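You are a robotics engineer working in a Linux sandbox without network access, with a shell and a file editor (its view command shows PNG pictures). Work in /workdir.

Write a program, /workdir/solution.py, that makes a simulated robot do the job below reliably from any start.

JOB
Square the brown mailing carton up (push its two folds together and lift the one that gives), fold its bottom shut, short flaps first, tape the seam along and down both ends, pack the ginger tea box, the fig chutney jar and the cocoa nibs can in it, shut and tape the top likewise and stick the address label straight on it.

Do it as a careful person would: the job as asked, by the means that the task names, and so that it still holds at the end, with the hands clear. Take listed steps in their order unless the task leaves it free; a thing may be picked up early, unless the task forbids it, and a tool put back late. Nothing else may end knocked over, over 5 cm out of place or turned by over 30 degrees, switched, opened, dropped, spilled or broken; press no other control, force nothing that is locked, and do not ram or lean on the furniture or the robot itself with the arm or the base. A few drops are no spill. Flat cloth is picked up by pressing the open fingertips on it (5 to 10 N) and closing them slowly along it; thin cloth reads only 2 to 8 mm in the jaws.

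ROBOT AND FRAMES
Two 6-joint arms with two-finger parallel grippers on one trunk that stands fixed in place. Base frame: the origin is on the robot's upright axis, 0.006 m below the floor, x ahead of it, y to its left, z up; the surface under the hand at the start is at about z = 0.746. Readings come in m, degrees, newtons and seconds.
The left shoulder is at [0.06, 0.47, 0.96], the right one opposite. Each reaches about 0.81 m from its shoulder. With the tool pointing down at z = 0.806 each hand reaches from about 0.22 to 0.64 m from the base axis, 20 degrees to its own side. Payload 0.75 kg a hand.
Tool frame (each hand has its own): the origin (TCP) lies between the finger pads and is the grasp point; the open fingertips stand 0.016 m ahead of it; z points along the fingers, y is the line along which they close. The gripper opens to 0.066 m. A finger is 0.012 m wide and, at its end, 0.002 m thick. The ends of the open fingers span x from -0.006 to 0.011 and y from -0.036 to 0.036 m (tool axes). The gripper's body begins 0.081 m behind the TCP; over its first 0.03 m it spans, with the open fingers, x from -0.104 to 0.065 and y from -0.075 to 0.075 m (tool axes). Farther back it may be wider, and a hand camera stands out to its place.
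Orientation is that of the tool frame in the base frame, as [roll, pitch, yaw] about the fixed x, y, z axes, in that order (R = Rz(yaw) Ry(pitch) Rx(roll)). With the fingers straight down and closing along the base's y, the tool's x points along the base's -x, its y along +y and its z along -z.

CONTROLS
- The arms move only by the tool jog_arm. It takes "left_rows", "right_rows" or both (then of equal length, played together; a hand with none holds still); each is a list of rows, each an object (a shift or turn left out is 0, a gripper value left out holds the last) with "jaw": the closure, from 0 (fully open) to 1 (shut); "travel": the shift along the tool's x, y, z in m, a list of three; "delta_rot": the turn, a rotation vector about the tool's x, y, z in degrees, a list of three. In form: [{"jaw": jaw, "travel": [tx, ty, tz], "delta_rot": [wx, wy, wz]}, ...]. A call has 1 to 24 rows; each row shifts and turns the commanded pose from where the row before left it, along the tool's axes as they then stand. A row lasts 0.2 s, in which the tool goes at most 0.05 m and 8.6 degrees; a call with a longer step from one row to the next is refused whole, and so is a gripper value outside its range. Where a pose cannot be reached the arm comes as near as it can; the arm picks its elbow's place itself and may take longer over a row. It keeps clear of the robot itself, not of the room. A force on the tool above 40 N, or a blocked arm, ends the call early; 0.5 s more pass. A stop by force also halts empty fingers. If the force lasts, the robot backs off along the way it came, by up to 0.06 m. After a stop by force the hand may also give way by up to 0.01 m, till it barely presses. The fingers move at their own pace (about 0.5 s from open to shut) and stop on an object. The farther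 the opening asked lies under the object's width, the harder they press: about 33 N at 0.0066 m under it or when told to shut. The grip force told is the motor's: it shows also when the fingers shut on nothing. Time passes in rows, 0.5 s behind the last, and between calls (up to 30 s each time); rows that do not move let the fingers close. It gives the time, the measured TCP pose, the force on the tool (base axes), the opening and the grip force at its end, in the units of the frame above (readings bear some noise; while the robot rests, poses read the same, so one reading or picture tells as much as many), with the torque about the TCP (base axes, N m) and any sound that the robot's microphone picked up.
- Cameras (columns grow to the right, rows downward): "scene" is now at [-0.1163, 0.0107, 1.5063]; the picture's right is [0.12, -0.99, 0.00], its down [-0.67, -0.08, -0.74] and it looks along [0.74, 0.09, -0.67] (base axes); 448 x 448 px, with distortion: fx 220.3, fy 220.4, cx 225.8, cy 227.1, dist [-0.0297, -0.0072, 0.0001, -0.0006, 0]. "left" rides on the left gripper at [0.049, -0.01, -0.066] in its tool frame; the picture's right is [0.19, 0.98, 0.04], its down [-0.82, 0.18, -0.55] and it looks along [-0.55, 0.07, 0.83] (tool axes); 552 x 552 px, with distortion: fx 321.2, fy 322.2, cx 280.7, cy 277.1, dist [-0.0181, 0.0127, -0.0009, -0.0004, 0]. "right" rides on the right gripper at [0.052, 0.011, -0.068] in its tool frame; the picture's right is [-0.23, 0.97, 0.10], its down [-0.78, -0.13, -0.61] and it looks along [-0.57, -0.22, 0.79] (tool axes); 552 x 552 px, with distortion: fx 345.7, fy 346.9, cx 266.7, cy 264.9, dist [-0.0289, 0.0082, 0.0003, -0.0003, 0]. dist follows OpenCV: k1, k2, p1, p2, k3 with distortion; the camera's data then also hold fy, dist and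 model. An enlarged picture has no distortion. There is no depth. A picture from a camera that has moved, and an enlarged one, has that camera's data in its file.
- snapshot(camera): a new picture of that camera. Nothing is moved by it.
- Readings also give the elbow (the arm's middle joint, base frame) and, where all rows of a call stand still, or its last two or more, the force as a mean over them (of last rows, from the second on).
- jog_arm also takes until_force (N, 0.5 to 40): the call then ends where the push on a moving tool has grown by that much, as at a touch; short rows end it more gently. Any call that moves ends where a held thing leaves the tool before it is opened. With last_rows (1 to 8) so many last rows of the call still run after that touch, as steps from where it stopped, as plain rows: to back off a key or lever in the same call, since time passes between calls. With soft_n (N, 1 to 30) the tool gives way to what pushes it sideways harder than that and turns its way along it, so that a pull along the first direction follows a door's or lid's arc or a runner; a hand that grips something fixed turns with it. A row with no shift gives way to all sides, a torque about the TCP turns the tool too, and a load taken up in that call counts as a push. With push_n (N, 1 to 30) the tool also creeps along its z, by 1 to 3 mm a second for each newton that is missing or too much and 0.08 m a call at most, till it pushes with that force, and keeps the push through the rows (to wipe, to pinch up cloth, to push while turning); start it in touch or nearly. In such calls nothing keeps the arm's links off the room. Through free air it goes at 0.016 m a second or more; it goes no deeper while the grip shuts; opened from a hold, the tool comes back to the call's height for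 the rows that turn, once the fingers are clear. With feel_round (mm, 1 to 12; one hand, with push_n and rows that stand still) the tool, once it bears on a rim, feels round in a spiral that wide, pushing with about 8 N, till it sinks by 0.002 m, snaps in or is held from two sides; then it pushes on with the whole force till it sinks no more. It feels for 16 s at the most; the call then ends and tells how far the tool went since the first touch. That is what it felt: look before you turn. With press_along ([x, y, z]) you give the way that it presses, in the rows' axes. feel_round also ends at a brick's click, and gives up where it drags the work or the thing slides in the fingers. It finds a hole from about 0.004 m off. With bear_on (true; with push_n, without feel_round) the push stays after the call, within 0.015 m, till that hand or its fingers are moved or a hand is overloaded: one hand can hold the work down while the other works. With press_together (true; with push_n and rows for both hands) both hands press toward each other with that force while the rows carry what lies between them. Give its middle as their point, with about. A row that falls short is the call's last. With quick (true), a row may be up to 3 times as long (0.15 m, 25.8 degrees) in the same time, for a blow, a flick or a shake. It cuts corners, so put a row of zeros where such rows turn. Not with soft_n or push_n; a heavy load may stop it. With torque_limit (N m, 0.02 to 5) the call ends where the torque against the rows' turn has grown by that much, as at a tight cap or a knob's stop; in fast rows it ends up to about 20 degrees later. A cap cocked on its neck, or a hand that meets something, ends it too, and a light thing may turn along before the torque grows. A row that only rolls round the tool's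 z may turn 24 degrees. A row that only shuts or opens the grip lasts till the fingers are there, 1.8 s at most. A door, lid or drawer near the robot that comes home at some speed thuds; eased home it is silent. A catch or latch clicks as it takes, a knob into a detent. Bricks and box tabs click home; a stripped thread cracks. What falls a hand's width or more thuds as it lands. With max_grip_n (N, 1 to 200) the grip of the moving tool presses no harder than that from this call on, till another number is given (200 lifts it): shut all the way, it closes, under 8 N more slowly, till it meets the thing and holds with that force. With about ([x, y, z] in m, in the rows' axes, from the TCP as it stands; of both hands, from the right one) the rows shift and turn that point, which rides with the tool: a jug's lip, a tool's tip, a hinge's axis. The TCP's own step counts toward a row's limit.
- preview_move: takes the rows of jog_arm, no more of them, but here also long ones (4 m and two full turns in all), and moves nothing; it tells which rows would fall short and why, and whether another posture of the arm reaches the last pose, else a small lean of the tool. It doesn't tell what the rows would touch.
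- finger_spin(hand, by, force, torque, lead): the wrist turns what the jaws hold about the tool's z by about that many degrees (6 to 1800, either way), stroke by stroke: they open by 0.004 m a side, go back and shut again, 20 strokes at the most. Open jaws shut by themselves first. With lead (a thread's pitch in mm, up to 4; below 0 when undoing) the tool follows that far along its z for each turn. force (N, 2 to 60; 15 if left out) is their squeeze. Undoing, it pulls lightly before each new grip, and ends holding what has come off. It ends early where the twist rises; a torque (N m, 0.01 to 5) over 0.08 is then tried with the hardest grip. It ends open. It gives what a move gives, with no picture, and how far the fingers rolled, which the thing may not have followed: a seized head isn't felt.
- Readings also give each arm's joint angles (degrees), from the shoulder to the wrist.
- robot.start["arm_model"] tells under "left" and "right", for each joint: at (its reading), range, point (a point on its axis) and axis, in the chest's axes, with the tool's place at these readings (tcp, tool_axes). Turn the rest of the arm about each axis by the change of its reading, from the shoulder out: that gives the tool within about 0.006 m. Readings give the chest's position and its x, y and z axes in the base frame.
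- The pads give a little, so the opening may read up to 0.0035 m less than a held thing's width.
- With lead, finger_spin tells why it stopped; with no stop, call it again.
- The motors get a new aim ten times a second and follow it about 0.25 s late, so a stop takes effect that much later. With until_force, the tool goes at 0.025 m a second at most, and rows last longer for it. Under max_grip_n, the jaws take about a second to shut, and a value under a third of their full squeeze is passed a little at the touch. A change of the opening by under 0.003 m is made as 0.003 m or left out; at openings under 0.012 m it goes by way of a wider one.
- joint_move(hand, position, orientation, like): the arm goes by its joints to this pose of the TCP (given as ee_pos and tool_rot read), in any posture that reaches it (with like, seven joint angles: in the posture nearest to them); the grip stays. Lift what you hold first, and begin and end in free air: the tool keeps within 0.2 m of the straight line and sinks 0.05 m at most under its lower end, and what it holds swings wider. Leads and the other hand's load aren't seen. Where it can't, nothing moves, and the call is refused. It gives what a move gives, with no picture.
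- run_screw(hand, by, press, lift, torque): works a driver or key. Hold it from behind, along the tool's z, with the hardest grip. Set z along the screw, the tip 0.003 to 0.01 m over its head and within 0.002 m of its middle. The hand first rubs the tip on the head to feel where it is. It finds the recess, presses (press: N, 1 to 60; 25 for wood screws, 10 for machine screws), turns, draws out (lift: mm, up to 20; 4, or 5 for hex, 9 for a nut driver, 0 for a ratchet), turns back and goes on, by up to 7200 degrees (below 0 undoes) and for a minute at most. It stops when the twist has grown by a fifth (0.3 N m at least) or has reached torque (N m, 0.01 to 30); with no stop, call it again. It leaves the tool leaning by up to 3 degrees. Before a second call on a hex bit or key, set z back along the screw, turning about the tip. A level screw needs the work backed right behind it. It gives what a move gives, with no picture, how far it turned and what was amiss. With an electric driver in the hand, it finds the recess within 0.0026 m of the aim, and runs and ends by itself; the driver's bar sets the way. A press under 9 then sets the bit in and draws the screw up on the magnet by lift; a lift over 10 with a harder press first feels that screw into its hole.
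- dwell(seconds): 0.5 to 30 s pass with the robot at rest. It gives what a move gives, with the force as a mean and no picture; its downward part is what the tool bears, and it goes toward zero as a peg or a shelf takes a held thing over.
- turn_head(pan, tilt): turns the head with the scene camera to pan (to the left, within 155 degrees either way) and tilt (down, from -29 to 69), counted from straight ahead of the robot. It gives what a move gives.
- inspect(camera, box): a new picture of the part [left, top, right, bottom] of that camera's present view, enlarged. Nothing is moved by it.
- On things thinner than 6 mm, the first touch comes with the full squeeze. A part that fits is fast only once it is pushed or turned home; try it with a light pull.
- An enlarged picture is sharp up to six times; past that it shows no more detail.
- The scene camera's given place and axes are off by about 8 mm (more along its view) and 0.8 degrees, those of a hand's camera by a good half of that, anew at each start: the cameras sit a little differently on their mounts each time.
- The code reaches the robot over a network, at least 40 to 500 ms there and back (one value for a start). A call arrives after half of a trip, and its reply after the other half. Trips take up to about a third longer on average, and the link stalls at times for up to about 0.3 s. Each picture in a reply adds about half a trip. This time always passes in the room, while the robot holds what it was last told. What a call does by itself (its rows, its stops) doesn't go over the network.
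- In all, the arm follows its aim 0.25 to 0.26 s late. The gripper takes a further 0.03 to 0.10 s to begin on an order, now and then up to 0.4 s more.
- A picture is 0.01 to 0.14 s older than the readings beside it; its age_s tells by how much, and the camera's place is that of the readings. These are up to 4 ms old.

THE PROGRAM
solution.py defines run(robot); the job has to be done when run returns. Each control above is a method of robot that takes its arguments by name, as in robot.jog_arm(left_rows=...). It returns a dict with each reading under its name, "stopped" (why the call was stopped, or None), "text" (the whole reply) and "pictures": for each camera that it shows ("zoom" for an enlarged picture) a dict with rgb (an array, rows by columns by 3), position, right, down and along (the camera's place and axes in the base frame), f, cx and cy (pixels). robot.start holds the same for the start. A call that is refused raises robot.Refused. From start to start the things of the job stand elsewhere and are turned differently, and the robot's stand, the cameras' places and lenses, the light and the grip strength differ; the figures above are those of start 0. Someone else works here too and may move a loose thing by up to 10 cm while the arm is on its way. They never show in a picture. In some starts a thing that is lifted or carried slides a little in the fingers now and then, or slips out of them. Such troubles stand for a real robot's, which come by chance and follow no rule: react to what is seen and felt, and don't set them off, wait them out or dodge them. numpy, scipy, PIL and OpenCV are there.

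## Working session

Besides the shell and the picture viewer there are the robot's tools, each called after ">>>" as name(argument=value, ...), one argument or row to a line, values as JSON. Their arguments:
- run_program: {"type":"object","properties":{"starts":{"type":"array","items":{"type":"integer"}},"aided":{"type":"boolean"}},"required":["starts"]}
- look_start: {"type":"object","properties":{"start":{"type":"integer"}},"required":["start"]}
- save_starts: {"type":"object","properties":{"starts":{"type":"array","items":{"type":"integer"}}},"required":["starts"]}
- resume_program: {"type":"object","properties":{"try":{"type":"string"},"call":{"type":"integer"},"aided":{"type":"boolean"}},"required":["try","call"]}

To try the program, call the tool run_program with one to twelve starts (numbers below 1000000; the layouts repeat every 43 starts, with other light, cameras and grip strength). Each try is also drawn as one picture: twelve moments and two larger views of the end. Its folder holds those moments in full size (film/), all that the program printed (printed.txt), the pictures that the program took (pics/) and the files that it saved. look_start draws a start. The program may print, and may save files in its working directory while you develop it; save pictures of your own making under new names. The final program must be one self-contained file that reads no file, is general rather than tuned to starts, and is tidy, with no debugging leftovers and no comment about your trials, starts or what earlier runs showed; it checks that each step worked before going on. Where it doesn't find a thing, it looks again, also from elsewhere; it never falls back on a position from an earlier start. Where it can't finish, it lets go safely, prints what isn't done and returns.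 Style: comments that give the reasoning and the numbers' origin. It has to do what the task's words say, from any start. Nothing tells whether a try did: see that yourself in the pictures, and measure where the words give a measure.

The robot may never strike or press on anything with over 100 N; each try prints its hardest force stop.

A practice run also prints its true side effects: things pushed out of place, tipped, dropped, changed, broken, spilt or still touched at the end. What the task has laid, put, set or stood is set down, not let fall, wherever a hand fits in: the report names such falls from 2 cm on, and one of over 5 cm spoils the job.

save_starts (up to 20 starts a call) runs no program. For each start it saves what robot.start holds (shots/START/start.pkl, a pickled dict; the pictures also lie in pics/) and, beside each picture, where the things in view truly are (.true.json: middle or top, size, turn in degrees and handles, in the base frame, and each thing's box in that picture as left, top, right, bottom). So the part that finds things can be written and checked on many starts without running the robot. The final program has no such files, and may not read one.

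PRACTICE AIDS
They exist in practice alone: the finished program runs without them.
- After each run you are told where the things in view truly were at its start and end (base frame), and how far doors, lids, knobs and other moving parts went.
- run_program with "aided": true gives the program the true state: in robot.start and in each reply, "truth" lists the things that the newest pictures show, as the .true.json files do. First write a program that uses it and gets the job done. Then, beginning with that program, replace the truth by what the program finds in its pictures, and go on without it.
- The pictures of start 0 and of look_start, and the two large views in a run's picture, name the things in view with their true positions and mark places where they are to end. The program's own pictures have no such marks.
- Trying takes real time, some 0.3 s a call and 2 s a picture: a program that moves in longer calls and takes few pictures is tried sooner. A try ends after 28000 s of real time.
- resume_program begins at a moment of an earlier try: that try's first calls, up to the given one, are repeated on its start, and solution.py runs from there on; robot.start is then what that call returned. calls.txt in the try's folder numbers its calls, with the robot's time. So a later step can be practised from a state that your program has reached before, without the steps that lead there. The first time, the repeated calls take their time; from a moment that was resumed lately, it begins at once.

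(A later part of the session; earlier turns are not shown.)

```bash
cd /workdir && tail -c +29001 src/9_job.py; cat dev/go.py
```

```text
eft end'], (2.4, 3.6, 3.6)):
            rig.sounds = ''
            for play in np.arange(play, 12, 1.5):
                rig.go(right, Pose(pose.p, pose.R @ turn('z', -play), pose.push), step=.005)
                if right.felt(frame.R @ X) > (1.2 if rig.sounds else firm):
                    break
        if not rig.sounds.endswith('snap'):
            self.roll_tape(runs['cut'], 'snap')
        rig.go(right, *runs['away'], step=.012)
        rig.go(left, above(left.aim, .05))
        return whole

    def tape(self):
        def reach(frame):
            return self.right.choose([joined(taping(frame, rim, self.grasp))], BODY).margin

        scene, rim = self.scene, self.see_flaps().rim
        if self.attempt in (1, 2) and reach(self.work.pose) < -.004:     # the gun sat farther out in the jaws than planned
            self.work.pose @= Pose(X * .008)
        self.settle(.025 if reach(scene.carton.pose) > 0 else .005)
        self.take_gun()
        self.gauge_gun()
        if self.grasp.p[2] > SAGGED.p[2] + .012:
            raise Trouble('the gun has slid out to the fingertips')
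        if self.lay_strip():
            self.sealed = rim
        scene.carton = Thing('carton', taped_carton, taped_room, scene.carton.pose, 20, rim=(rim, rim), skew=(82, 98))
        self.persist(functools.partial(self.return_gun, scene.gun.pose if scene.goods else self.gun_home))
        scene.park(self.left)
        scene.find(scene.carton)
        # A further strip adds to the ones before; it is not worth it for the last few millimetres.
        if self.sealed != rim or scene.taped_down() < .046 - .004 * self.attempt:
            raise Trouble('the tape does not run along the seam and down both ends')

    def pack(self):
        scene, right = self.scene, self.right
        good = scene.goods[0]
        self.settle(.035)
        if good.turned:
            self.draw_out(good)
        grasps = packing_grasps(good)
        if right.choose(good.pose @ descents(grasps), BODY + scene.blocks(good), width=WIDE).margin < .002:
            self.bring(good)
        scene.park(self.left)
        grasp = self.pick(right, good, grasps)
        self.put_down(right, good, [scene.carton.pose @ packing(good.name, grasp)], .008, scene.carton)
        scene.goods.remove(good)
        scene.find(scene.carton)

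    def take_label(self):
        rig, scene, left = self.rig, self.scene, self.left
        carton, feeder = scene.carton, scene.feeder

        def margin(choice):
            spot, pinch = choice
            others = BODY + scene.blocks(carton, feeder)
            # The hand comes down past the carton's left end, and the lightest touch would shift it.
            take = left.choose(feeder.pose @ peeling(pinch), others + carton.blocks(spot @ Pose(X * -.008)), width=LABEL_JAWS)
            put = left.choose(spot @ [labelling(pinch)], others + feeder.blocks(), width=0)
            return min(.008, take.margin, put.margin) - .003 * (spot is not carton.pose)

        scene.park(left)
        if self.work.feeder is not self.feeder_home:    # back, but a little short, as the carton stands close by
            self.persist(lambda: self.shove_feeder(self.feeder_home @ Pose(X * -.015)))
        scene.find(feeder)
        aside = [carton.pose @ Pose(shift) for shift in lattice((.012, .025), (0, -.02), (0,)) if self.attempt % 2 == 0]
        spot, self.pinch = max(itertools.product([carton.pose, *aside], PINCHES), key=margin)
        if spot in aside:
            self.work.pose = spot
            self.settle(0)
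        way = self.enter(left, feeder.pose @ peeling(self.pinch), LABEL_JAWS, [feeder], .004)
        rig.go(left, *way[1:3], step=.006)
        rig.jaws(left, 0)
        rig.go(left, *way[3:], step=.005)
        left.hold(LABEL_BALLS)

    def label(self):
        rig, scene, left, right = self.rig, self.scene, self.left, self.right
        if not len(left.load):
            self.take_label()
        way, frame = self.enter_carton(left, [labelling(self.pinch)]), scene.carton.pose
        if scene.look(scene.feeder, scene.feeder.pose).quality > SURE:      # its outline includes the label
            left.hold()
            raise Trouble('the label has stayed on the feeder')
        self.enter_carton(right, [[dabbing(.11, .09), dabbing(-.05)]], .045)
        self.make_sure()
        rig.go(left, *way[1:4], step=.004)
        rig.go(right, *frame @ [dabbing(.01, .03), dabbing(.01, .01), dabbing(.01)], step=.008)
        rig.go(left, above(way[3], .005), width=.014)
        left.hold()
        rig.go(left, *way[4:], step=.006)
        # Stroking would take the light carton along, so the label is dabbed down.
        rig.go(right, *frame @ [dabbing(x, height) for x in (.01, .03, .048, -.01, -.03, -.048) for height in (.01, 0, .01)],
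               step=.008)
        for arm in (right, left):
            scene.park(arm)
        scene.find(scene.carton)
        place = scene.carton.pose @ LABEL_PLACE
        seen = scene.look(Thing('label', label, None, place, 20), place, .03, 20)
        if seen.quality < SURE or abs(seen.pose.yaw - scene.carton.pose.yaw) > 6:
            raise Trouble('the label is not to be seen straight on the carton')


def run(robot):
    job = Job(robot)
    stages = job.stages()
    try:
        while stages:
            job.persist(stages[0][1])
            del stages[0]
        print('The carton is packed, taped and labelled.')
    except Trouble as trouble:
        job.let_go()
        print(f'Stopped, as {trouble}. Not done: {", ".join(name for name, _ in stages)}.')

FITS = []; OUT = []; _print = print; _run = run
def print(*a, **k):
    f = io.StringIO(); _print(*a, **k, file=f); open('log.txt', 'a').write(f.getvalue())
    if VERBOSE or str(a[0]).startswith(('Try', 'Stop', 'The', 'Trace', 'TROUBLE')): _print(*a, **k)
def fp(p): return '(%.3f %.3f %.0f)' % (*p.p[:2], p.yaw)
def carton_truth(robot):
    T = robot.T; c = T['carton']; o = 'true tilt %s yaw %s ' % (c['tilt'], c['yaw'])
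    if 'back wall' in T: o += 'mid %s ' % np.round((vec(*c['centre']) + T['back wall']['centre']) / 2, 3)
    return o + ' '.join('%s=%.0f' % (''.join(w[0] for w in k.split()), t['now']) for k, t in sorted(T.items()) if 'now' in t and t['n'] >= robot.n - 1)
def instrument(robot):
    look, fit, enter = Scene.look, Outline.fit, Job.enter
    def f(s, views):
        r = fit(s, views)
        if s.half[0] < .2 and not _G.get('DRY'):
            for i, v in enumerate(views):
                cv2.imwrite('fit%03d_%s.jpg' % (robot.n, s.model.__name__), drawn(s, v)[..., ::-1]); v.__dict__.pop('edges', 0); v.__dict__.pop('tints', 0)
            if r.quality < .76: FITS.append((robot.n, s.model, s.frame, {k: (m - h, m + h) for k, m, h in zip(s.names, s.middle, s.half)}, views, dict(robot.T)))
        return r
    def l(s, thing, frame, *a, **k):
        r = look(s, thing, frame, *a, **k)
        o = '  %d look %s%s q%.2f %s moved %s %s' % (robot.n, thing.model.__name__, '(hand)' * bool(k.get('arm')), r.quality, fp(r.pose), mm(r.pose.p - frame.p)[:2], ' '.join('%s=%.3g' % (n, getattr(r, n)) for n in thing.sizes if np.ptp(thing.sizes[n])))
        try:
            if thing.name == 'carton': o += '\n        ' + carton_truth(robot)
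            elif thing.name == 'label': t = robot.T['address label']; o += ' true %s %s %s' % (t['centre'], t['yaw'], t['foot_top_z'])
            else: p, y, z = truth_of(robot.T, thing.name); o += ' err %s %.0f %s' % (mm(r.pose.p - p)[:2], wrapped(r.pose.yaw - y, 180) * bool(thing.turned), z or '')
        except KeyError: pass
        print(o); return r
    def e(s, arm, ways, width=None, touched=(), enough=AMPLE):
        c = arm.choose(ways, BODY + s.scene.blocks(*touched), enough=enough, width=width)
        if c.margin < .012 or VERBOSE: print('  %d enter %s %.3f #%d %s %s' % (robot.n, arm.side, c.margin, ways.index(c.way), np.round(c.path[0]), [f.name for f in traceback.extract_stack()][-3:-1]))
        return enter(s, arm, ways, width, touched, enough)
    Scene.look, Outline.fit, Job.enter = l, f, e
    gauge, roll_tape, spot = Job.gauge_gun, Job.roll_tape, best_spot
    def g(s):
        gauge(s); d = SAGGED @ s.grasp.inverse(); print('  %d gauge: roller moved %s lean %.0f | grip %s true %s' % (robot.n, mm(d @ ROLLER - ROLLER), atan2(s.grasp.R[0, 2], -s.grasp.R[2, 2]), robot.last.get('right_finger_force'), gun_truth(s)))
    def rt(s, run, *a, **k):
        try: d = None; r = roll_tape(s, run, *a, **k); d = s.notches if r else None; return r
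        finally:
            o = ''
            s.scene.zoom(s.right.pose.p + .17 * lattice(*[(-1, 1)] * 3) - .1 * Z); o = gun_truth(s)
            print('  %d rolled %s harder %s' % (robot.n, mm(s.scene.carton.pose.inverse() @ (s.right.pose @ s.right.point)), d), o, 'w%.1f' % (1000 * s.right.width))
    def b(scene, *a):
        t = time.process_time(); r = spot(scene, *a); print('  spot %s %.3f %s %.0fs' % (fp(r.pose), r.margin, [g.name[:3] for g in scene.goods + [scene.gun] if in_way(g, r.balls)], time.process_time() - t)); return r
    Job.gauge_gun, Job.roll_tape, _G['best_spot'] = g, rt, b
    grip, felt = Job.grip, Arm.felt
    def fe(s, d):
        r = 9 if _G.get('DRY') else felt(s, d); j = _G['JOB']; j.scene.zoom(s.pose.p + .17 * lattice(*[(-1, 1)] * 3) - .1 * Z)
        print('      at', gun_truth(j)); print('  %d felt %.1f' % (robot.n, r)); return r
    Arm.felt = fe
    def gr(s, arm, thing, *a):
        print('  %d grip %s off %s' % (robot.n, arm.side, mm(arm.pose.p - arm.aim.p)), end=' ')
        try: grip(s, arm, thing, *a)
        finally: print('width %.1f' % (1000 * arm.width))
    Job.grip = gr
    down = Scene.taped_down
    def td(s): r = down(s); print('  %d taped down %.3f' % (robot.n, r)); return 1 if _G.get('DRY') else r
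    Scene.taped_down = td
    if _G.get('DRY'): dry_patch(robot)
def dry_patch(robot):
    rng = np.random.default_rng(1)
    def sight(s, thing, arm=None):
        r = SimpleNamespace(**{**vars(thing.seen), 'quality': 1})
        if thing.name == 'carton' and not hasattr(thing.seen, 'quality'): r.pose = r.pose @ standing(rng.normal((0, -.002, 0), (.002, .003, 0)), rng.normal(0, 1.7))
        return r
    Scene.sight = sight
    Outline.fit = lambda s, v: SimpleNamespace(pose=s.frame, quality=float(s.model is not feeder), **{k: v for k, v in s.values(0 * s.half).items() if k not in ('x', 'y', 'yaw')})
    Job.grip = lambda s, arm, thing, w, f: s.rig.jaws(arm, w, f)
    strip = Job.lay_strip; Job.lay_strip = lambda s: strip(s) or True
    see, count = Job.see_flaps, itertools.count()
    def sf(s): r = see(s); r.near = r.far = 50 * bool(next(count) % 3); return r
    Job.see_flaps = sf
    jaws = Rig.jaws; Rig.jaws = lambda s, arm, w, *a: jaws(s, arm, max(w, arm.width) if len(arm.load) else w, *a); _G['TRIES'] = 1
def run(robot):
    global traceback; import traceback, zlib
    robot = Spy(robot); first = 0
    if 'STATE' in _G: job, robot.n, robot.T, first = loads(zlib.decompress(base64.b64decode(STATE)), robot)
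    else: job = Job(robot)
    if _G.get('DRY'):
        if not first:
            job.scene = loads(open('/tmp/scene%s.pkl' % robot._r.st, 'rb').read(), robot); job.rig = job.scene.rig; job.left, job.right = job.rig.arms; first = 1; job.scene.widen_table()
        for a in job.rig.arms: robot._r.q[a.side] = a.motors; robot._r.cmd[a.side] = a.as_told(a.motors); robot._r.w[a.side] = a.width
    instrument(robot); _G['JOB'] = job
    if 'before' in _G: before(job, robot)
    def traced(step):
        try: step()
        except Trouble as e: print('TROUBLE n=%d %s: %s' % (robot.n, ' '.join(f.name for f in traceback.extract_tb(e.__traceback__)[1:] if len(f.name) > 2), e)); raise
    k = name = None
    try:
        for k, (name, step) in list(enumerate(job.stages(), -1))[first + bool(first):LAST + 2]:
            print('== %d %s n=%d t=%.0f' % (k, name, robot.n, robot.t)); job.persist(lambda: traced(step), TRIES)
            open('ck%02d_%d.pkl' % (k + 1, robot.n), 'wb').write(dumps((job, robot.n, robot.T, k + 1)))
        if 'extra' in _G: extra(job, robot)
        print('The end')
    except Trouble as e: print('Stopped in', k, name, e)
    except Exception: print(traceback.format_exc())
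    open('fits.pkl', 'wb').write(dumps(FITS)); pickle.dump(LOG, open('log.pkl', 'wb'))
LAST = 99; TRIES = 5; VERBOSE = 'STATE' in _G
```

```bash
cd /workdir && cat src/3_pictures.py src/4_things.py
```

```text
# ---------------------------------------------------------------------------------- pictures

# Light and colour cast vary so much that the table can have the hue of the tea box or of the
# jar's lid. So things are found by their outlines, and a colour only has to be plausible:
# these are generous ranges of green / red, blue / green and brightness.
COLOURS = {'red': ((0, .55, 60), (.6, 1.5, 255)), 'orange': ((0, .2, 60), (.6, 1.5, 255)),
           'yellow': ((.72, 0, 100), (1.15, .7, 255)), 'pale': ((.78, .78, 100), (1.25, 1.3, 255)),
           'dark': ((.65, .65, 0), (2, 2, 130)), 'black': ((.3, .4, 0), (2, 2, 110))}
DIRECTIONS = 12


class View:
    """An undistorted picture and its camera, whose axes are right, down and along the view."""

    def __init__(self, picture):
        axes = np.column_stack([picture[name] for name in ('right', 'down', 'along')])
        self.camera = Pose(picture['position'], Rotation.from_matrix(axes).as_matrix())
        self.rgb, self.focal = picture['rgb'], picture['f']
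        self.centre = vec(picture['cx'], picture['cy'])
        self.hidden = np.pad(np.zeros(np.subtract(self.rgb.shape[:2], 2), np.uint8), 1, constant_values=1)

    def project(self, points):
        local = (points - self.camera.p) @ self.camera.R
        return self.centre + self.focal * local[..., :2] / np.maximum(local[..., 2:], .01)

    def scale(self, points):
        """Pixels per metre."""
        return self.focal / np.maximum((points - self.camera.p) @ self.camera.R[:, 2], .01)

    def index(self, pixels):
        rows, columns = self.hidden.shape
        return (np.clip(pixels[..., 1] + .5, 0, rows - 1).astype(int),
                np.clip(pixels[..., 0] + .5, 0, columns - 1).astype(int))

    def hide(self, blocks=(), middles=(), radii=()):
        """Marks what blocks and balls cover: there, a missing edge says nothing."""
        for pose, half in blocks:
            corners = self.project(pose @ (lattice(*[(-1, 1)] * 3) * half))
            cv2.fillConvexPoly(self.hidden, cv2.convexHull(np.int32(corners)), 1)
        for middle, radius in zip(middles, radii):
            size = int(radius * self.scale(middle))
            if size < .6 * self.focal:      # a larger one is beside or behind a hand's own camera
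                cv2.circle(self.hidden, np.int32(self.project(middle)), size, 1, -1)

    def tints(self):
        red, green, blue = cv2.split(cv2.blur(np.float32(self.rgb), (5, 5)) + 1)
        return np.dstack([green / red, blue / green, np.maximum(red, blue)])

    def likeness(self, colour, pixels):
        """From 0 to 1, how well the pixels pass for one of COLOURS."""
        at = self.index(pixels)
        beyond = (self.tints[at] - np.clip(self.tints[at], *COLOURS[colour])) / (.1, .12, 30)
        return np.where(self.hidden[at], .7, np.exp(-(beyond ** 2).sum(-1)))

    def edges(self):
        """For each direction and pixel, how far off the nearest faint and the nearest clear edge
        of that direction lie. Hue counts double, as shadows and glints have none."""
        lab = cv2.cvtColor(np.float32(self.rgb) / 255, cv2.COLOR_RGB2Lab) * np.float32([1, 2, 1.5])
        lab = cv2.GaussianBlur(lab, (0, 0), 1)
        across, down = (cv2.Sobel(lab, -1, *order) for order in ((1, 0), (0, 1)))
        a, b = (cv2.GaussianBlur(part.sum(2), (0, 0), 1.5)
                for part in (2 * across * down, across ** 2 - down ** 2))
        direction = np.degrees(np.arctan2(a, b)) / 2 + 90
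        found = [cv2.Canny(np.int16(10 * across), np.int16(10 * down), limit, 1.5 * limit, L2gradient=True)
                 for limit in (70, 200)]
        return np.array([np.dstack([cv2.distanceTransform(np.uint8((edge == 0) | (abs(wrapped(direction - angle, 180)) > 17)),
                                                          cv2.DIST_L2, 3) for edge in found])
                         for angle in np.arange(DIRECTIONS) * 180 / DIRECTIONS]).clip(0, 1000)


class Outline:
    """Fits a model to pictures.

    A model is a function of its sizes that gives lines (colour or None, corners). A closed line
    is a face, and counts only from the side from which it runs anticlockwise. The model stands
    in `frame`, moved by x, y and yaw; `ranges` gives each of these and each size to be found,
    as (least, most) or as one number for either way. Without a yaw, the thing is round and
    its model is turned towards each camera.
    """

    def __init__(self, model, frame, **ranges):
        self.model, self.frame, self.names = model, frame, list(ranges)
        low, high = np.transpose([span if np.ndim(span) else (-span, span) for span in ranges.values()])
        self.middle, self.half = (low + high) / 2, (high - low) / 2
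        self.dice = np.random.default_rng(0)
        lines, self.extent = self.corners(self.dice.uniform(-1, 1, (100, len(low))), ZERO)
        ends = np.cumsum([len(line) for _, line in lines])
        self.lines = [(colour, line[0] is line[-1], end - len(line), end - 1)
                      for (colour, line), end in zip(lines, ends)]
        # Some 150 samples, spread evenly along the lines.
        lengths = norm(np.diff(self.extent, axis=1), axis=2).mean(0)
        lengths[ends[:-1] - 1] = 0
        counts = np.ceil(130 * lengths / lengths.sum()).astype(int)
        self.sides = np.repeat(np.arange(len(counts)), counts)
        self.shares = np.concatenate([(np.arange(n) + .5) / n for n in counts if n])[:, None]

    def values(self, guesses):
        """Guesses run from -1 to 1 over each range."""
        return dict(zip(self.names, (self.middle + self.half * guesses).T))

    def corners(self, guesses, eye):
        sizes = self.values(guesses)
        away = (self.frame.p - eye) @ self.frame.R
        x, y, yaw = (np.reshape(sizes.pop(name, unset), (-1, 1))
                     for name, unset in (('x', 0), ('y', 0), ('yaw', atan2(away[1], away[0]))))
        lines = self.model(**sizes)
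        local = np.empty((3, len(guesses), sum(len(line) for _, line in lines)))
        for k, corner in enumerate(corner for _, line in lines for corner in line):
            local[0, :, k], local[1, :, k], local[2, :, k] = corner
        u, v, w = local
        return lines, self.frame @ np.dstack([x + u * cos(yaw) - v * sin(yaw),
                                              y + u * sin(yaw) + v * cos(yaw), w])

    def score(self, view, guesses, slack, unseen):
        """For each guess, the share of its outline that lies within about `slack` of an edge,
        less for wrong colours. Hidden parts count as poor, with the weight `unseen`."""
        pixels = view.project(self.corners(guesses, view.camera.p)[1])
        steps = np.diff(pixels, axis=1)
        weight, colours = np.ones(steps.shape[:2]), []
        for colour, closed, first, last in self.lines:
            points, runs = pixels[:, first:last], steps[:, first:last]
            if closed:
                area = (points[..., 1] * runs[..., 0] - points[..., 0] * runs[..., 1]).sum(1)
                weight[area < 0, first:last] = 0
            if colour:
                inside = .75 * points + .25 * points.mean(1, keepdims=True)
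                colours.append(view.likeness(colour, inside[:, ::1 + (last - first) // 8]).mean(1))
        direction = np.rint(atan2(steps[..., 1], steps[..., 0]) * DIRECTIONS / 180).astype(int) % DIRECTIONS
        at = view.index(pixels[:, self.sides] + steps[:, self.sides] * self.shares)
        off = view.edges[(direction[:, self.sides], *at)] / np.float32(max(1.5, slack * view.scale(self.frame.p)))
        near, hidden = 1 / (1 + off ** 2), view.hidden[at]
        weight = weight[:, self.sides] * np.where(hidden, unseen, 1) + 1e-9
        share = (np.where(hidden, .3, (near[..., 0] + near[..., 1]) / 2) * weight).sum(1) / weight.sum(1)
        return share - .4 * (1 - np.mean(colours or [1], 0))

    def fit(self, views):
        """Strews guesses over the ranges, then lets the best of them climb while the slack
        shrinks. Gives the pose, the sizes and the quality (0 to 1) of the winner."""
        def scores(guesses, slack, unseen=.5):
            return np.mean([self.score(view, guesses, slack, unseen) for view in views], 0)

        n = len(self.names)
        seen = np.hstack([view.project(self.corners(np.eye(n + 1, n) / 100, view.camera.p)[1])
                          / view.scale(self.frame.p) for view in views])
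        moves = 100 * (seen[:-1] - seen[-1]).reshape(n, -1)

        def strides(slack):
            """Changes of a guess that move the outline by about the slack."""
            return np.linalg.cholesky(np.linalg.inv(moves @ moves.T / seen.shape[1] / slack ** 2 + np.eye(n)))

        slack = max(.006, norm(self.extent[0].std(0)) / 8)
        count = int(np.clip(np.prod(1.5 / np.diag(strides(slack))), 1000, 40000))
        guesses = self.dice.uniform(-1, 1, (count, n))
        marks = np.concatenate([scores(guesses[k:k + 1000], slack) for k in range(0, count, 1000)])
        for slack, keep in zip(np.geomspace(slack, .0004, 30), np.geomspace(80, 4, 30).astype(int)):
            shape = (keep, 10 + 500 // keep, n)
            jumps = .6 * self.dice.standard_t(2, shape) * self.dice.integers(0, 2, shape)
            jumps[:, 0] = 0
            tries = np.clip(guesses[np.argsort(-marks)[:keep], None] + jumps @ strides(slack).T, -1, 1)
            marks = scores(tries.reshape(-1, n), slack).reshape(shape[:2])
            guesses, marks = tries[np.arange(keep), marks.argmax(1)], marks.max(1)
        self.best = guesses[[marks.argmax()]]
        sizes = self.values(self.best[0])
        x, y, yaw = (sizes.pop(name, 0) for name in ('x', 'y', 'yaw'))
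        return SimpleNamespace(pose=self.frame @ standing((x, y, 0), yaw), **sizes,
                               quality=scores(self.best, .0025, unseen=.15)[0])
# -------------------------------------------------------------------------------- the things

# The carton. Its frame lies on the table under its middle, with x along the long walls, from
# the left hand to the right one, and y away from the robot. While it is flat or lies open on
# its side, that is the middle of the long wall that it rests on.
LENGTH, WIDTH, WALL, FLAP, CARD = .2208, .1503, .101, .075, .0035
END, SIDE, TUBE = LENGTH / 2, WIDTH / 2, WALL / 2 + FLAP
FLAT = 2        # the angle at which its short walls lie while it is flat
# Its rim, the height of the upper short flaps' creases, when it stands on its open top flaps
# and when it stands on its shut bottom. The long flaps' creases lie one thickness higher.
BOTTOM_UP, UPRIGHT = TUBE + WALL / 2 - CARD, WALL - CARD
# The tape gun, lying on its side: x from the handle to the nose, z up from the tape's middle.
GUN_HALF = .029
ROLL, ROLL_RADIUS = vec(.04, .0095, 0), .053
ROLLER, ROLLER_RADIUS = vec(.1415, -.0505, 0), .012
HANDLE = vec(-.042, -.017, -.006)       # where it is gripped, close behind the roll
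IN_JAWS = Pose(HANDLE, turn('x', -90))  # z from jaw to jaw: it can only slide in x, y and yaw
# The label lies on the feeder's top and juts out at its -y side.
FEEDER_TOP, LABEL_WIDTH, LABEL_LENGTH, LABEL_EDGE = .075, .076, .114, -.083
TABLE_HALF = .6


def face(*corners, colour=None):
    return colour, [*corners, corners[0]]


def line(*corners, colour=None):
    return colour, corners


def rectangle(x0, x1, y0, y1, z):
    return [(x0, y0, z), (x1, y0, z), (x1, y1, z), (x0, y1, z)]


def circle(x, y, z, radius, angles=range(0, 360, 20)):
    return [(x + radius * cos(angle), y + radius * sin(angle), z) for angle in angles]


def walls(x0, x1, y0, y1, z0, z1):
    low, high = rectangle(x0, x1, y0, y1, z0), rectangle(x0, x1, y0, y1, z1)
    return [face(low[k - 1], low[k], high[k], high[k - 1]) for k in range(4)]


def cuboid(x0, x1, y0, y1, z0, z1, colour=None):
    return [face(*rectangle(x0, x1, y0, y1, z1), colour=colour), *walls(x0, x1, y0, y1, z0, z1)]


def flat_carton(skew=FLAT):
    """The upper layer: a short wall at the angle `skew` and a long one, with slots between their flaps."""
    crease, top, short = WIDTH * cos(skew) - END, .0078 + WIDTH * sin(skew), TUBE - CARD
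    fold = crease + LENGTH
    return [line(*[(x, y * side, z) for x, y, z in corners]) for side in (1, -1) for corners in (
        [(-END, 0, .007), (-END, WALL / 2, .007), (CARD - END, WALL / 2, .008), (CARD - END, short, .008),
         (crease - CARD, short, top), (crease - CARD, WALL / 2, top)],
        [(crease + CARD, WALL / 2, top), (crease + CARD, TUBE, top), (fold - CARD, TUBE, top),
         (fold - CARD, WALL / 2, top), (fold, WALL / 2, top), (fold, 0, top)])]


def lying_carton(skew, near):
    """On a long wall, with the short walls raised to the angle `skew`; its near end is at y = near."""
    shift, top = WIDTH * cos(skew), WIDTH * sin(skew) + CARD
    left, right = shift - END, shift + END
    return [line((left, near, top), (-END, near, 0), (END, near, 0), (right, near, top)),
            face(*rectangle(left, right, near, TUBE, top)),
            face((-END, near, 0), (left, near, top), (left, TUBE, top), (-END, TUBE, 0))]


def skewed(lines, skew):
    return [line(*[(x + y * cos(skew), y, z) for x, y, z in corners]) for _, corners in lines]


def standing_carton(rim, skew, **folds):
    """`folds` tells by how much each of the upper flaps in view is folded in."""
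    def flap(angle, out, half, height, yaw):
        tip = out - FLAP * sin(angle), height + FLAP * cos(angle)
        return line(*[(x * cos(yaw) - y * sin(yaw), x * sin(yaw) + y * cos(yaw), z) for y, x, z in (
            (-half, out, height), (-half, *tip), (half, *tip), (half, out, height))])

    short, long = (END, SIDE - CARD, rim), (SIDE, END - CARD, rim + CARD)
    creases = {'left': (*short, 180), 'right': (*short, 0), 'near': (*long, -90), 'far': (*long, 90)}
    return skewed([line((-END, SIDE, rim), (-END, SIDE, 0), (-END, -SIDE, 0), (END, -SIDE, 0), (END, -SIDE, rim)),
                   line((-END, -SIDE, 0), (-END, -SIDE, rim)),
                   *[flap(angle, *creases[name]) for name, angle in folds.items()]], skew)


def taped_carton(rim, skew):
    """With both edges of the tape, along the top and down the end that the scene camera sees."""
    end, side, top = END + CARD / 2, SIDE + CARD / 2, rim + 2 * CARD
    return skewed([line((-end, side, top), (-end, side, 0), (-end, -side, 0), (end, -side, 0), (end, -side, top)),
                   line((-end, -side, 0), *rectangle(-end, end, -side, side, top), (-end, -side, top)),
                   *[line((-end, y, top - .035), (-end, y, top), (end, y, top)) for y in (-.024, .024)]], skew)


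def tape_gun():
    return [face(*circle(*ROLL[:2], .025, ROLL_RADIUS)),
            face(*circle(*ROLL[:2], .025, .037), colour='red'),
            # The small roller tells most about the turn when the handle is hidden: it counts twice.
            *[face(*circle(*ROLLER[:2], GUN_HALF, ROLLER_RADIUS), colour='black')] * 2,
            *cuboid(-.1535, -.022, -.028, -.006, -.02, .012)]


def held_gun(flex=0):
    """The gun in the frame IN_JAWS; the fingers let it give sideways by the angle `flex`."""
    return [face(*[(x + z * sin(flex), y, z - x * sin(flex)) for x, y, z in IN_JAWS.inverse() @ np.array(corners[1:])],
                 colour=colour) for colour, corners in tape_gun()]


def label():
    return [face(*rectangle(-LABEL_LENGTH / 2, LABEL_LENGTH / 2, -LABEL_WIDTH / 2, LABEL_WIDTH / 2, 0), colour='pale')]


def feeder():
    top = rectangle(-LABEL_WIDTH / 2, LABEL_WIDTH / 2, LABEL_EDGE, LABEL_EDGE + LABEL_LENGTH, FEEDER_TOP)
    return [*cuboid(-.059, .059, -.05, .0565, 0, FEEDER_TOP, 'dark'), *[face(*top, colour='pale')] * 2]


def leaflet():
    return [face((0, .212, 0), (0, -.212, 0), (.151, -.212, .263), (.151, .212, .263), colour='pale')]


def table_sides():
    return [line((-.25, y, 0), (.3, y, 0)) for y in (-TABLE_HALF, TABLE_HALF)]


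def tea_box(length, width, height):
    return cuboid(-length / 2, length / 2, -width / 2, width / 2, 0, height, 'orange')


def round_body(radius, height):
    """The sides and the rounded foot of an upright cylinder, seen from its -x side."""
    return line((0, radius, height), *circle(0, 0, .0045, radius, range(90, 271, 20)), (0, -radius, height))


def jar(width, height):
    return [face(*circle(0, 0, height, .42 * width), colour='yellow'), round_body(width / 2, .65 * height)]


def can(width, height):
    return [face(*circle(0, 0, height, width / 2), colour='pale'), round_body(width / 2, height)]


def lying_barrel(x0, x1, radius, axis, aspect, colour=None):
    """Both ends of a cylinder along x, and the half of it that is seen from `aspect` degrees beside the upright."""
    def ring(x, angles):
        return [(x, radius * sin(aspect + angle), axis + radius * cos(aspect + angle)) for angle in angles]

    whole, half = range(0, 360, 20), range(-90, 91, 20)
    return [face(*ring(x0, whole)), face(*ring(x1, whole[::-1])),
            line(*ring(x1, half), *ring(x0, half[::-1]), *ring(x1, half[:1]), colour=colour)]


def toppled_can(width, height, aspect):
    return lying_barrel(-height / 2, height / 2, width / 2, width / 2, aspect)


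def toppled_jar(width, height, aspect):
    return (lying_barrel(-height / 2, -.3 * height, .42 * width, width / 2, aspect, 'yellow')[::2]
            + lying_barrel(-.15 * height, height / 2 - .002, width / 2, width / 2, aspect)[1:])


class Thing:
    """Something on the table: its model, the room that it takes (a function of what was seen),
    how far it may be turned (None if it is round), the ranges of its sizes, and how it was last
    seen or is expected."""

    upright = None      # of a toppled jar or can: the Thing that it is when it stands

    def __init__(self, name, model, room, pose, turned, **sizes):
        self.name, self.model, self.room, self.turned, self.sizes = name, model, room, turned, sizes
        self.seen = SimpleNamespace(pose=pose, **{size: np.mean(span) for size, span in sizes.items()})

    @property
    def pose(self):
        return self.seen.pose

    def blocks(self, pose=None):
        return [((pose or self.pose) @ middle, half) for middle, half in self.room(self.seen)]


def flat_room(seen):
    return [block(Pose(), (-END, -TUBE, 0), (END + WIDTH, TUBE, .008 + WIDTH * sin(getattr(seen, 'skew', FLAT))))]


def lying_room(seen):
    shift = WIDTH * cos(seen.skew)
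    return [block(Pose(), (min(shift, 0) - END, seen.near, 0), (max(shift, 0) + END, TUBE, WIDTH + CARD))]


def standing_room(seen):
    top = seen.rim + 2 * CARD + FLAP * cos(min(seen.near, seen.far))
    return [block(Pose(), (-END, -SIDE, 0), (END, SIDE, top))]


def taped_room(seen):
    return [block(Pose(), (-END, -SIDE, 0), (END, SIDE, seen.rim + 2 * CARD))]


def gun_room(_):
    return [block(Pose(), (-.154, -.03, -.029), (-.01, .03, .013)),
            block(Pose(), (-.014, -.045, -.029), (.094, .063, .029)),
            block(Pose(), (.09, -.063, -.029), (.154, 0, .029))]


def feeder_room(_):
    return [block(Pose(), (-.06, -.052, 0), (.06, .058, FEEDER_TOP)),
            block(Pose(), (-.04, LABEL_EDGE, .07), (.04, 0, FEEDER_TOP))]


def leaflet_room(_):
    return [block(Pose(R=turn('y', 30)), (0, -.212, 0), (.15, .212, .305))]


def goods_room(seen):
    length = getattr(seen, 'length', seen.width)
    return [block(Pose(), (-length / 2, -seen.width / 2, 0), (length / 2, seen.width / 2, seen.height))]


def toppled_room(seen):
    return [block(Pose(), (-seen.height / 2, -seen.width / 2, 0), (seen.height / 2, seen.width / 2, seen.width))]


def toppled(good):
    """The jar or the can on its side, with x from its top to its foot."""
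    thing = Thing(good.name, toppled_jar if good.model is jar else toppled_can, toppled_room, good.pose, 180,
                  aspect=(-45, 45), **good.sizes)
    thing.upright = good
    return thing
```

```bash
cd /workdir && cat src/5_calibration.py src/6_scene.py
```

```text
# ------------------------------------------------------------------------------- calibration

# The hands truly lie up to 6 degrees from their readings, some 2 cm at the fingertips, and the
# carton's folds are 7 mm thick. So all three cameras look at the table, patches of its grain
# are matched between their pictures, and one fit gives what makes the pictures agree:
# the table's height, how the scene camera sits, and for each arm its joints' zero errors, how
# it stands on its foot and how its camera sits. These are their likely sizes, in mm and degrees.
SPREAD = np.r_[10, 5, 5, 7, .5, .5, .5, np.tile(np.r_[.6, .6, .6, 2.5, 1.5, 2, 3, 3, 3, .3, .3, .3,
                                                      3, 3, 5, .4, .4, .4], 2)]
GROUND = np.stack(np.meshgrid(np.arange(.1, .85, .001), np.arange(-.9, .45, .001), indexing='ij'), -1)
PATCH = 22


def grain(view, surface):
    """The picture laid onto the surface, with only its fine pattern left, and where it covers a patch."""
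    pixels = view.project(surface).astype(np.float32)
    flat = cv2.remap(view.rgb, pixels, None, cv2.INTER_LINEAR)
    # The robot is dark; and a surface seen from afar or at a slant has no grain left.
    rays = surface - view.camera.p
    sharp = np.einsum('ijk,ijk->ij', rays, rays) < .003 * view.focal * -rays[..., 2]
    valid = cv2.erode(np.float32(sharp & (flat[..., 0] > 70)), np.ones((9, 9)))

    def mean(image, width):
        return (cv2.GaussianBlur(image * valid, (0, 0), width)
                / (cv2.GaussianBlur(valid, (0, 0), width) + 1e-4))

    light = np.log(cv2.cvtColor(flat, cv2.COLOR_RGB2GRAY) + np.float32(10))
    pattern = mean(light, 1) - mean(light, 4)
    return pattern / (np.sqrt(mean(pattern ** 2, 6)) + .003) * valid, cv2.blur(valid, (2 * PATCH, 2 * PATCH)) > .8


def shift_between(first, second, row, column, reach):
    """By how many cells a patch of the first pattern lies off in the second; None if unclear."""
    def around(image, half):
        return image[row - half:row + half + 1, column - half:column + half + 1]

    like = cv2.matchTemplate(around(second, PATCH + reach), around(first, PATCH), cv2.TM_CCOEFF_NORMED)
    _, best, _, (j, i) = cv2.minMaxLoc(like)
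    if best < .5 or min(i, j) == 0 or max(i, j) == 2 * reach:
        return None
    (a, b, c), (d, _, e), (f, g, h) = like[i - 1:i + 2, j - 1:j + 2]
    mixed = (c + f - a - h) / 4
    curve = np.array([[2 * best - b - g, mixed], [mixed, 2 * best - d - e]])
    rival = cv2.circle(like, (j, i), 4, 0, -1).max()
    # Straight grain fixes one direction only, and the carton's flutes repeat.
    if np.linalg.eigvalsh(curve)[0] < .004 or rival > best - .05:
        return None
    return vec(i, j) - reach + np.linalg.solve(curve, vec(g - b, e - d) / 2)


def match_grain(views, surface, reach, dice):
    """Pairs of sightings of one spot: the views' numbers, and the spot as each of them places it."""
    patterns, covered = zip(*(grain(view, surface) for view in views))
    pairs, spots = [], []
    edge = PATCH + reach + 2
    for row, column in itertools.product(*(range(edge, size - edge, 18) for size in surface.shape[:2])):
        seen = dice.permutation(np.flatnonzero([mask[row, column] for mask in covered]))
        for a, b in [*zip(seen, seen[1:]), *zip(seen, seen[2:])]:
            if norm(views[a].camera.p - views[b].camera.p) > .01:
                shift = shift_between(patterns[a], patterns[b], row, column, reach)
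                if shift is not None:
                    pairs.append((a, b))
                    spots.append(surface[row, column] + [ZERO, (*shift / 1000, 0)])
    return np.array(pairs), np.array(spots)


def calibrate(shots, arms, table, relief, dice):
    """Corrects the arms from shots (view, arm or None, joint readings) of the table with `relief`
    lying on it. Gives the table's height, how the scene camera sits, and the outline of the part
    of the table that several pictures have shown to be there."""
    told = [view.camera for view, _, _ in shots]

    def slip(errors):
        return Pose(errors[:3] / 1000, twist(errors[3:]))

    def cameras(errors):
        for arm, (offset, foot, seat) in zip(arms, errors[7:].reshape(2, 3, 6)):
            arm.correct(offset, slip(foot), slip(seat))
        return [arm.camera(camera, read) if arm else camera @ slip(errors[1:7])
                for camera, (_, arm, read) in zip(told, shots)]

    def paired(errors):
        places, axes = zip(*((camera.p, camera.R) for camera in cameras(errors)))
        return np.array(places)[pairs] - Z * errors[0] / 1000, np.array(axes)[pairs]

    def misses(errors):
        """How far apart (mm) the two rays of each pair meet the surface."""
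        places, axes = paired(errors)
        ways = np.einsum('...ij,...j', axes, rays)
        hits = places + ways * (spots - places)[..., 2:] / ways[..., 2:]
        return 1000 * (hits[:, 0, :2] - hits[:, 1, :2])

    errors, views = np.zeros(len(SPREAD)), [view for view, _, _ in shots]
    for reach, loose, tight in ((45, 30, 2), (25, 10, 1), (5, 1.5, .5)):
        for view, camera in zip(views, cameras(errors)):
            view.camera = camera.shifted(-Z * errors[0] / 1000)
        pairs, spots = match_grain(views, np.dstack([GROUND, relief + table]), reach, dice)
        if len(pairs) < 100:
            raise Trouble('the table shows too little pattern to calibrate the arms')
        places, axes = paired(errors)
        rays = np.einsum('...ji,...j', axes, spots - places)
        # However many patches a picture has, they share its errors and count as 25 at most.
        share = np.sqrt(np.minimum(1, 25 / np.bincount(pairs.ravel())[pairs].min(1)))
        for tolerance in np.geomspace(loose, tight, 10):
            miss = misses(errors)
            weight = (share / tolerance / (1 + (miss ** 2).sum(1) / tolerance ** 2))[:, None]
            slopes = np.array([((misses(errors + step) - miss) / .01 * weight).ravel()
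                               for step in .01 * np.eye(len(errors))])
            errors = errors - np.linalg.solve(slopes @ slopes.T + np.diag(SPREAD ** -2),
                                              slopes @ (miss * weight).ravel() + errors / SPREAD ** 2)
    agree = norm(misses(errors), axis=1) < 1
    counts = np.bincount(pairs[agree].ravel(), minlength=len(shots))
    for arm in arms:
        if sum(count > 30 for count, shot in zip(counts, shots) if shot[1] is arm) < 5:
            raise Trouble(f'the pictures of the {arm.side} hand do not agree with each other')
    seen, times = np.unique(spots[agree, 0, :2], axis=0, return_counts=True)
    return table + errors[0] / 1000, slip(errors[1:7]), cv2.convexHull(np.float32(seen[times > 1]))
# ---------------------------------------------------------------------------- finding things

# Postures in which each hand's camera looks at the middle of the table from 0.2 to 0.3 m, with
# all joints as different as can be, so that their errors can be told apart.
LOOKOUTS = {
    'left': [(-57, 7, 101, 32, 52, 117), (-70, 1, 145, 93, 48, -5), (-61, 8, 112, -37, 36, -45),
             (-35, -20, 144, -68, 30, -71), (-56, 6, 123, -148, -24, -148),
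             (2, 6, 137, 120, -72, -153), (-34, 7, 104, 143, -52, 63)],
    'right': [(-22, 7, 134, 59, 81, 11), (-1, 2, 116, 11, 58, -134), (-31, -12, 143, -122, -35, -96),
              (40, 8, 98, -154, -64, -80), (55, -3, 145, -117, 34, -4),
              (40, -20, 143, -18, 53, 81), (49, 7, 107, 148, -80, 137)]}
# High up and to the side, where an arm hides nothing from the scene camera.
PARKS = {'left': (.3, .47, 1.06), 'right': (.25, -.65, 1.08)}
# The right arm's foot hides this part of the table from the scene camera.
BLIND_SPOT = .14, -.72
# An outline that is really there lies on edges for this share of its length; for the smaller one
# where it hardly stands out from the table. Misplaced ones reach up to 0.55.
SURE, FAINT = .66, .6


class Scene:
    """What is where on the table, as the cameras show it."""

    def __init__(self, rig):
        self.rig = rig
        self.table, self.seat, self.top = .742, Pose(), None     # until they are calibrated
        self.whole = None
        self.carton = self.gun = self.feeder = self.leaflet = None
        self.goods = []
        # Until the things are found, keep above anything as tall as the goods, and out of the
        # far middle of the table, where a leaflet stands up.
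        self.unknown = [block(Pose(), (.1, -1.2, .5), (1.3, .8, .83)),
                        block(Pose(), (.55, -.7, .7), (1, .12, 1.02))]

    def blocks(self, *but):
        things = [self.carton, self.gun, self.feeder, self.leaflet, *self.goods]
        return self.unknown + [part for thing in things if thing and thing not in but for part in thing.blocks()]

    def travel(self, arm, posture, width=None, but=()):
        top = block(Pose(), (0, -1.5, 0), (1.5, 1.5, self.table))
        self.rig.travel(arm, posture, [top, *BODY, *self.blocks(*but)], width)

    def park(self, arm):
        self.travel(arm, arm.solve([Pose(PARKS[arm.side], tool(0, 0))], 1)[0][0])

    def zoom(self, points):
        """The part of the scene camera's view that holds the points, enlarged six times at most."""
        pixels = self.whole.project(np.reshape(points, (-1, 3)))
        size = len(self.whole.rgb)
        half = np.clip(np.ptp(pixels, axis=0).max() / 2 + 7, size / 12, size / 2)
        middle = np.clip((pixels.min(0) + pixels.max(0)) / 2, half, size - half)
        box = np.rint([*middle - half, *middle + half]).astype(int).tolist()
        view = View(self.rig.call('inspect', camera='scene', box=box)['pictures']['zoom'])
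        view.camera = view.camera @ self.seat
        for arm in self.rig.arms:
            middles, radii = arm.balls(arm.read + arm.offset, load=NOTHING)
            view.hide(BASE, middles[0], radii)
        return view

    def hand_view(self, arm):
        view = View(self.rig.call('inspect', camera=arm.side, box=[16, 16, 536, 536])['pictures']['zoom'])
        view.camera = arm.camera(view.camera, arm.read)
        middles, radii = arm.balls(arm.read + arm.offset, load=NOTHING)
        view.hide((), middles[0], radii)
        return view

    def thirds(self, ignored=()):
        """The table within the arms' reach, in three overlapping parts: frame and picture of each,
        without the blocks `ignored` and the leaflet, whose drawings could be taken for the things."""
        frames = [Pose((.44, y, self.table)) for y in (.12, -.22, -.58)]
        parts = [(frame, self.zoom(frame @ lattice((-.24, .26), (-.23, .23), (0,)))) for frame in frames]
        for _, view in parts:
            view.hide([*self.leaflet.blocks(), *ignored])
        return parts

    def far_part(self):
        frame = Pose((.62, -.25, self.table))
        return [(frame, self.zoom(frame @ lattice((-.15, .25), (-.45, .45), (0, .27))))]

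    def tour(self):
        """A shot from each lookout that is free."""
        shots = []
        for arm in self.rig.arms:
            for posture in np.array(LOOKOUTS[arm.side], float):
                if arm.clearance(posture, self.leaflet.blocks())[0] > .02:
                    self.travel(arm, posture)
                    shots.append((self.hand_view(arm), arm, arm.read))
            self.park(arm)
        return shots

    def outline(self, thing, frame, reach, turned):
        yaw = {'yaw': turned} if thing.turned else {}
        return Outline(thing.model, frame, x=reach, y=reach, **yaw, **thing.sizes)

    def look(self, thing, frame, reach=.02, turned=8, arm=None):
        """How a thing is seen near `frame`, by the scene camera or by that of an arm."""
        outline = self.outline(thing, frame, reach, turned)
        return outline.fit([self.hand_view(arm) if arm else self.zoom(outline.extent)])

    def peek(self, thing, frame):
        """The same for a wider range, seen from 0.33 m by the camera of a free hand that reaches there."""
        ways = [[Pose(frame.p, tool(yaw, tilt)) @ Pose((.13, 0, -.21))] for tilt in (0, 20) for yaw in range(0, 360, 45)]
        for arm in self.rig.arms:
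            choice = arm.choose(ways, BODY + self.blocks(), self.rig.other(arm), width=WIDE)
            if choice.margin > .005 and not len(arm.load):
                self.travel(arm, choice.path[0], WIDE)
                seen = self.look(thing, frame, .12, thing.turned, arm=arm)
                self.park(arm)
                return seen
        return self.look(thing, frame)

    def guesses(self, thing, parts):
        """The likeliest place in each part of the table, the best first."""
        guesses = [self.outline(thing, Pose((*frame.p[:2], thing.pose.p[2]), thing.pose.R), .26,
                                thing.turned).fit([view]) for frame, view in parts]
        return [guess.pose for guess in sorted(guesses, key=lambda guess: -guess.quality)]

    def estimate(self, thing, parts):
        """Takes the best of them, as no outline fits well before the camera is calibrated."""
        thing.seen = max((self.look(thing, guess) for guess in self.guesses(thing, parts)), key=lambda seen: seen.quality)
        return thing

    def search(self, thing, parts):
        """Looks closely at these places, then also from elsewhere and into the blind spot, till the thing is there."""
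        guesses, blind = self.guesses(thing, parts), Pose((*BLIND_SPOT, thing.pose.p[2]), thing.pose.R)
        for look, guess in [*itertools.product([self.look, self.peek], guesses), (self.peek, blind)]:
            seen = look(thing, guess)
            if seen.quality > SURE:
                thing.seen = seen
                return True
        return False

    def locate(self, thing, parts):
        """The same, and if need be once more with new pictures."""
        if not self.search(thing, parts) and not self.search(thing, self.thirds()):
            raise Trouble(f'the {thing.name} is nowhere to be seen')
        return thing

    def sight(self, thing, arm=None):
        """How a thing is seen where it should be, or failing that, round about."""
        seen = self.look(thing, thing.pose, arm=arm)
        if seen.quality > SURE:
            return seen
        return max(seen, self.look(thing, self.look(thing, thing.pose, .13, 40).pose), key=lambda fit: fit.quality)

    def spot(self, thing, arm=None, least=SURE):
        """Notes that, if the thing is really there. Close to where it should be, the quality `least` will do."""
        seen = self.sight(thing, arm)
        if seen.quality > (least if norm(seen.pose.p - thing.pose.p) < .04 else SURE):
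            thing.seen = seen
        return thing.seen is seen

    def find(self, thing, arm=None):
        """The same, and then with the arms out of the way, from above in case it is hidden, and all over the table."""
        if self.spot(thing, arm):
            return
        for each in self.rig.arms:
            self.park(each)
        if self.spot(thing, least=FAINT):
            return
        if thing in (self.gun, *self.goods) and (seen := self.peek(thing, thing.pose)).quality > SURE:
            thing.seen = seen
        elif not self.search(thing, self.thirds()):
            # A jar or can that has slipped out of the fingers may have toppled, or the other way round.
            other = toppled(thing) if thing.turned is None else thing.upright
            if other and self.search(other, self.thirds(self.blocks(thing))):
                self.replace(thing, other)
            raise Trouble(f'the {thing.name} is not to be seen as it should be')

    def moved(self, thing, slack):
        """Another look, as someone may have moved the thing meanwhile. While it is hidden, it counts as unmoved."""
        before = thing.seen
        if self.spot(thing) and apart(before.pose, thing.pose) < slack:
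            thing.seen = before     # that view was the freer one
        return thing.seen is not before

    def goods_moved(self, but=None):
        return [good for good in self.goods if good is not but and self.moved(good, .025)]

    def replace(self, good, other):
        self.goods[self.goods.index(good)] = other

    def taped_down(self):
        """How far the tape runs down the carton's left end. It is a deeper brown than the card
        beside it, which has 1.7 times as much blue for its red, or more."""
        seen, depths = self.carton.seen, np.arange(.02, .06, .003)
        points = seen.pose @ np.array([[(y * cos(seen.skew) - END - CARD / 2, y, seen.rim + 2 * CARD - depth)
                                        for y in (-.014, -.006, .006, .014, -.042, -.034, .034, .042)] for depth in depths])
        view = self.zoom(points)
        blue = view.tints[view.index(view.project(points))][..., :2].prod(-1)
        return depths[np.median(blue[:, 4:], 1) < 1.35 * np.median(blue[:, :4], 1)].min(initial=.06)

    def on_table(self, points):
        """How far the outermost point lies within the part of the table that is known."""
        return min(cv2.pointPolygonTest(self.top, point[:2].tolist(), True) for point in points)

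    def take_bearings(self):
        """Calibrates cameras and arms, starting from their told places."""
        for arm in self.rig.arms:
            arm.correct()
            self.park(arm)
        self.rig.call('turn_head', pan=-15, tilt=52)
        self.whole = View(self.rig.call('snapshot', camera='scene')['pictures']['scene'])
        self.leaflet = self.estimate(Thing('leaflet', leaflet, leaflet_room, Pose(Z * self.table), 30), self.far_part())
        parts = self.thirds()
        self.carton = self.estimate(Thing('carton', flat_carton, flat_room, standing(Z * self.table, -90), 50), parts)
        x, y, _ = (self.carton.pose.inverse() @ np.dstack([GROUND, 0 * GROUND[..., 0]])).transpose(2, 0, 1)
        relief = ramp(x, (-END, WIDTH - END, WIDTH + END), (.0075, .0128, .0128), 0, 0) * (abs(y) < TUBE)
        shots = [(view, None, None) for _, view in parts] + self.tour()
        self.table, self.seat, self.top = calibrate(shots, self.rig.arms, self.table, relief, self.rig.dice)

    def survey(self):
        self.leaflet = self.locate(Thing('leaflet', leaflet, leaflet_room, Pose(Z * self.table), 30), self.far_part())
        self.carton.seen.pose = facing = standing(Z * self.table, -90)
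        self.gun = Thing('tape gun', tape_gun, gun_room, facing.shifted(Z * GUN_HALF), 180)
        self.feeder = Thing('label feeder', feeder, feeder_room, facing, 80)
        self.goods = [
            Thing('ginger tea box', tea_box, goods_room, facing, 90,
                  length=(.078, .094), width=(.04, .05), height=(.056, .064)),
            Thing('cocoa nibs can', can, goods_room, facing, None, width=(.048, .06), height=(.067, .078)),
            Thing('fig chutney jar', jar, goods_room, facing, None, width=(.05, .054), height=(.064, .068))]
        parts = self.thirds()
        for thing in (self.carton, self.gun, self.feeder, *self.goods):
            self.locate(thing, parts)
        self.unknown = []
        self.widen_table()

    def widen_table(self):
        """The calibration has seen a part of the table; adds what bears the carton, and the rest up to its side edges."""
        def add(points):
            self.top = cv2.convexHull(np.float32(np.vstack([self.top[:, 0], points[:, :2]])))

        add(self.carton.pose @ lattice((-END, END), (-WALL / 2,), (0,)))
        outline = Outline(table_sides, self.leaflet.pose, y=.15, yaw=14)
        seen = outline.fit([self.zoom(outline.extent)])
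        if seen.quality > SURE:
            front = ((self.top[:, 0] - seen.pose.p[:2]) @ seen.pose.R[:2, 0]).min()
            add(seen.pose @ lattice((front + .05, .1), (.02 - TABLE_HALF, TABLE_HALF - .02), (0,)))
```

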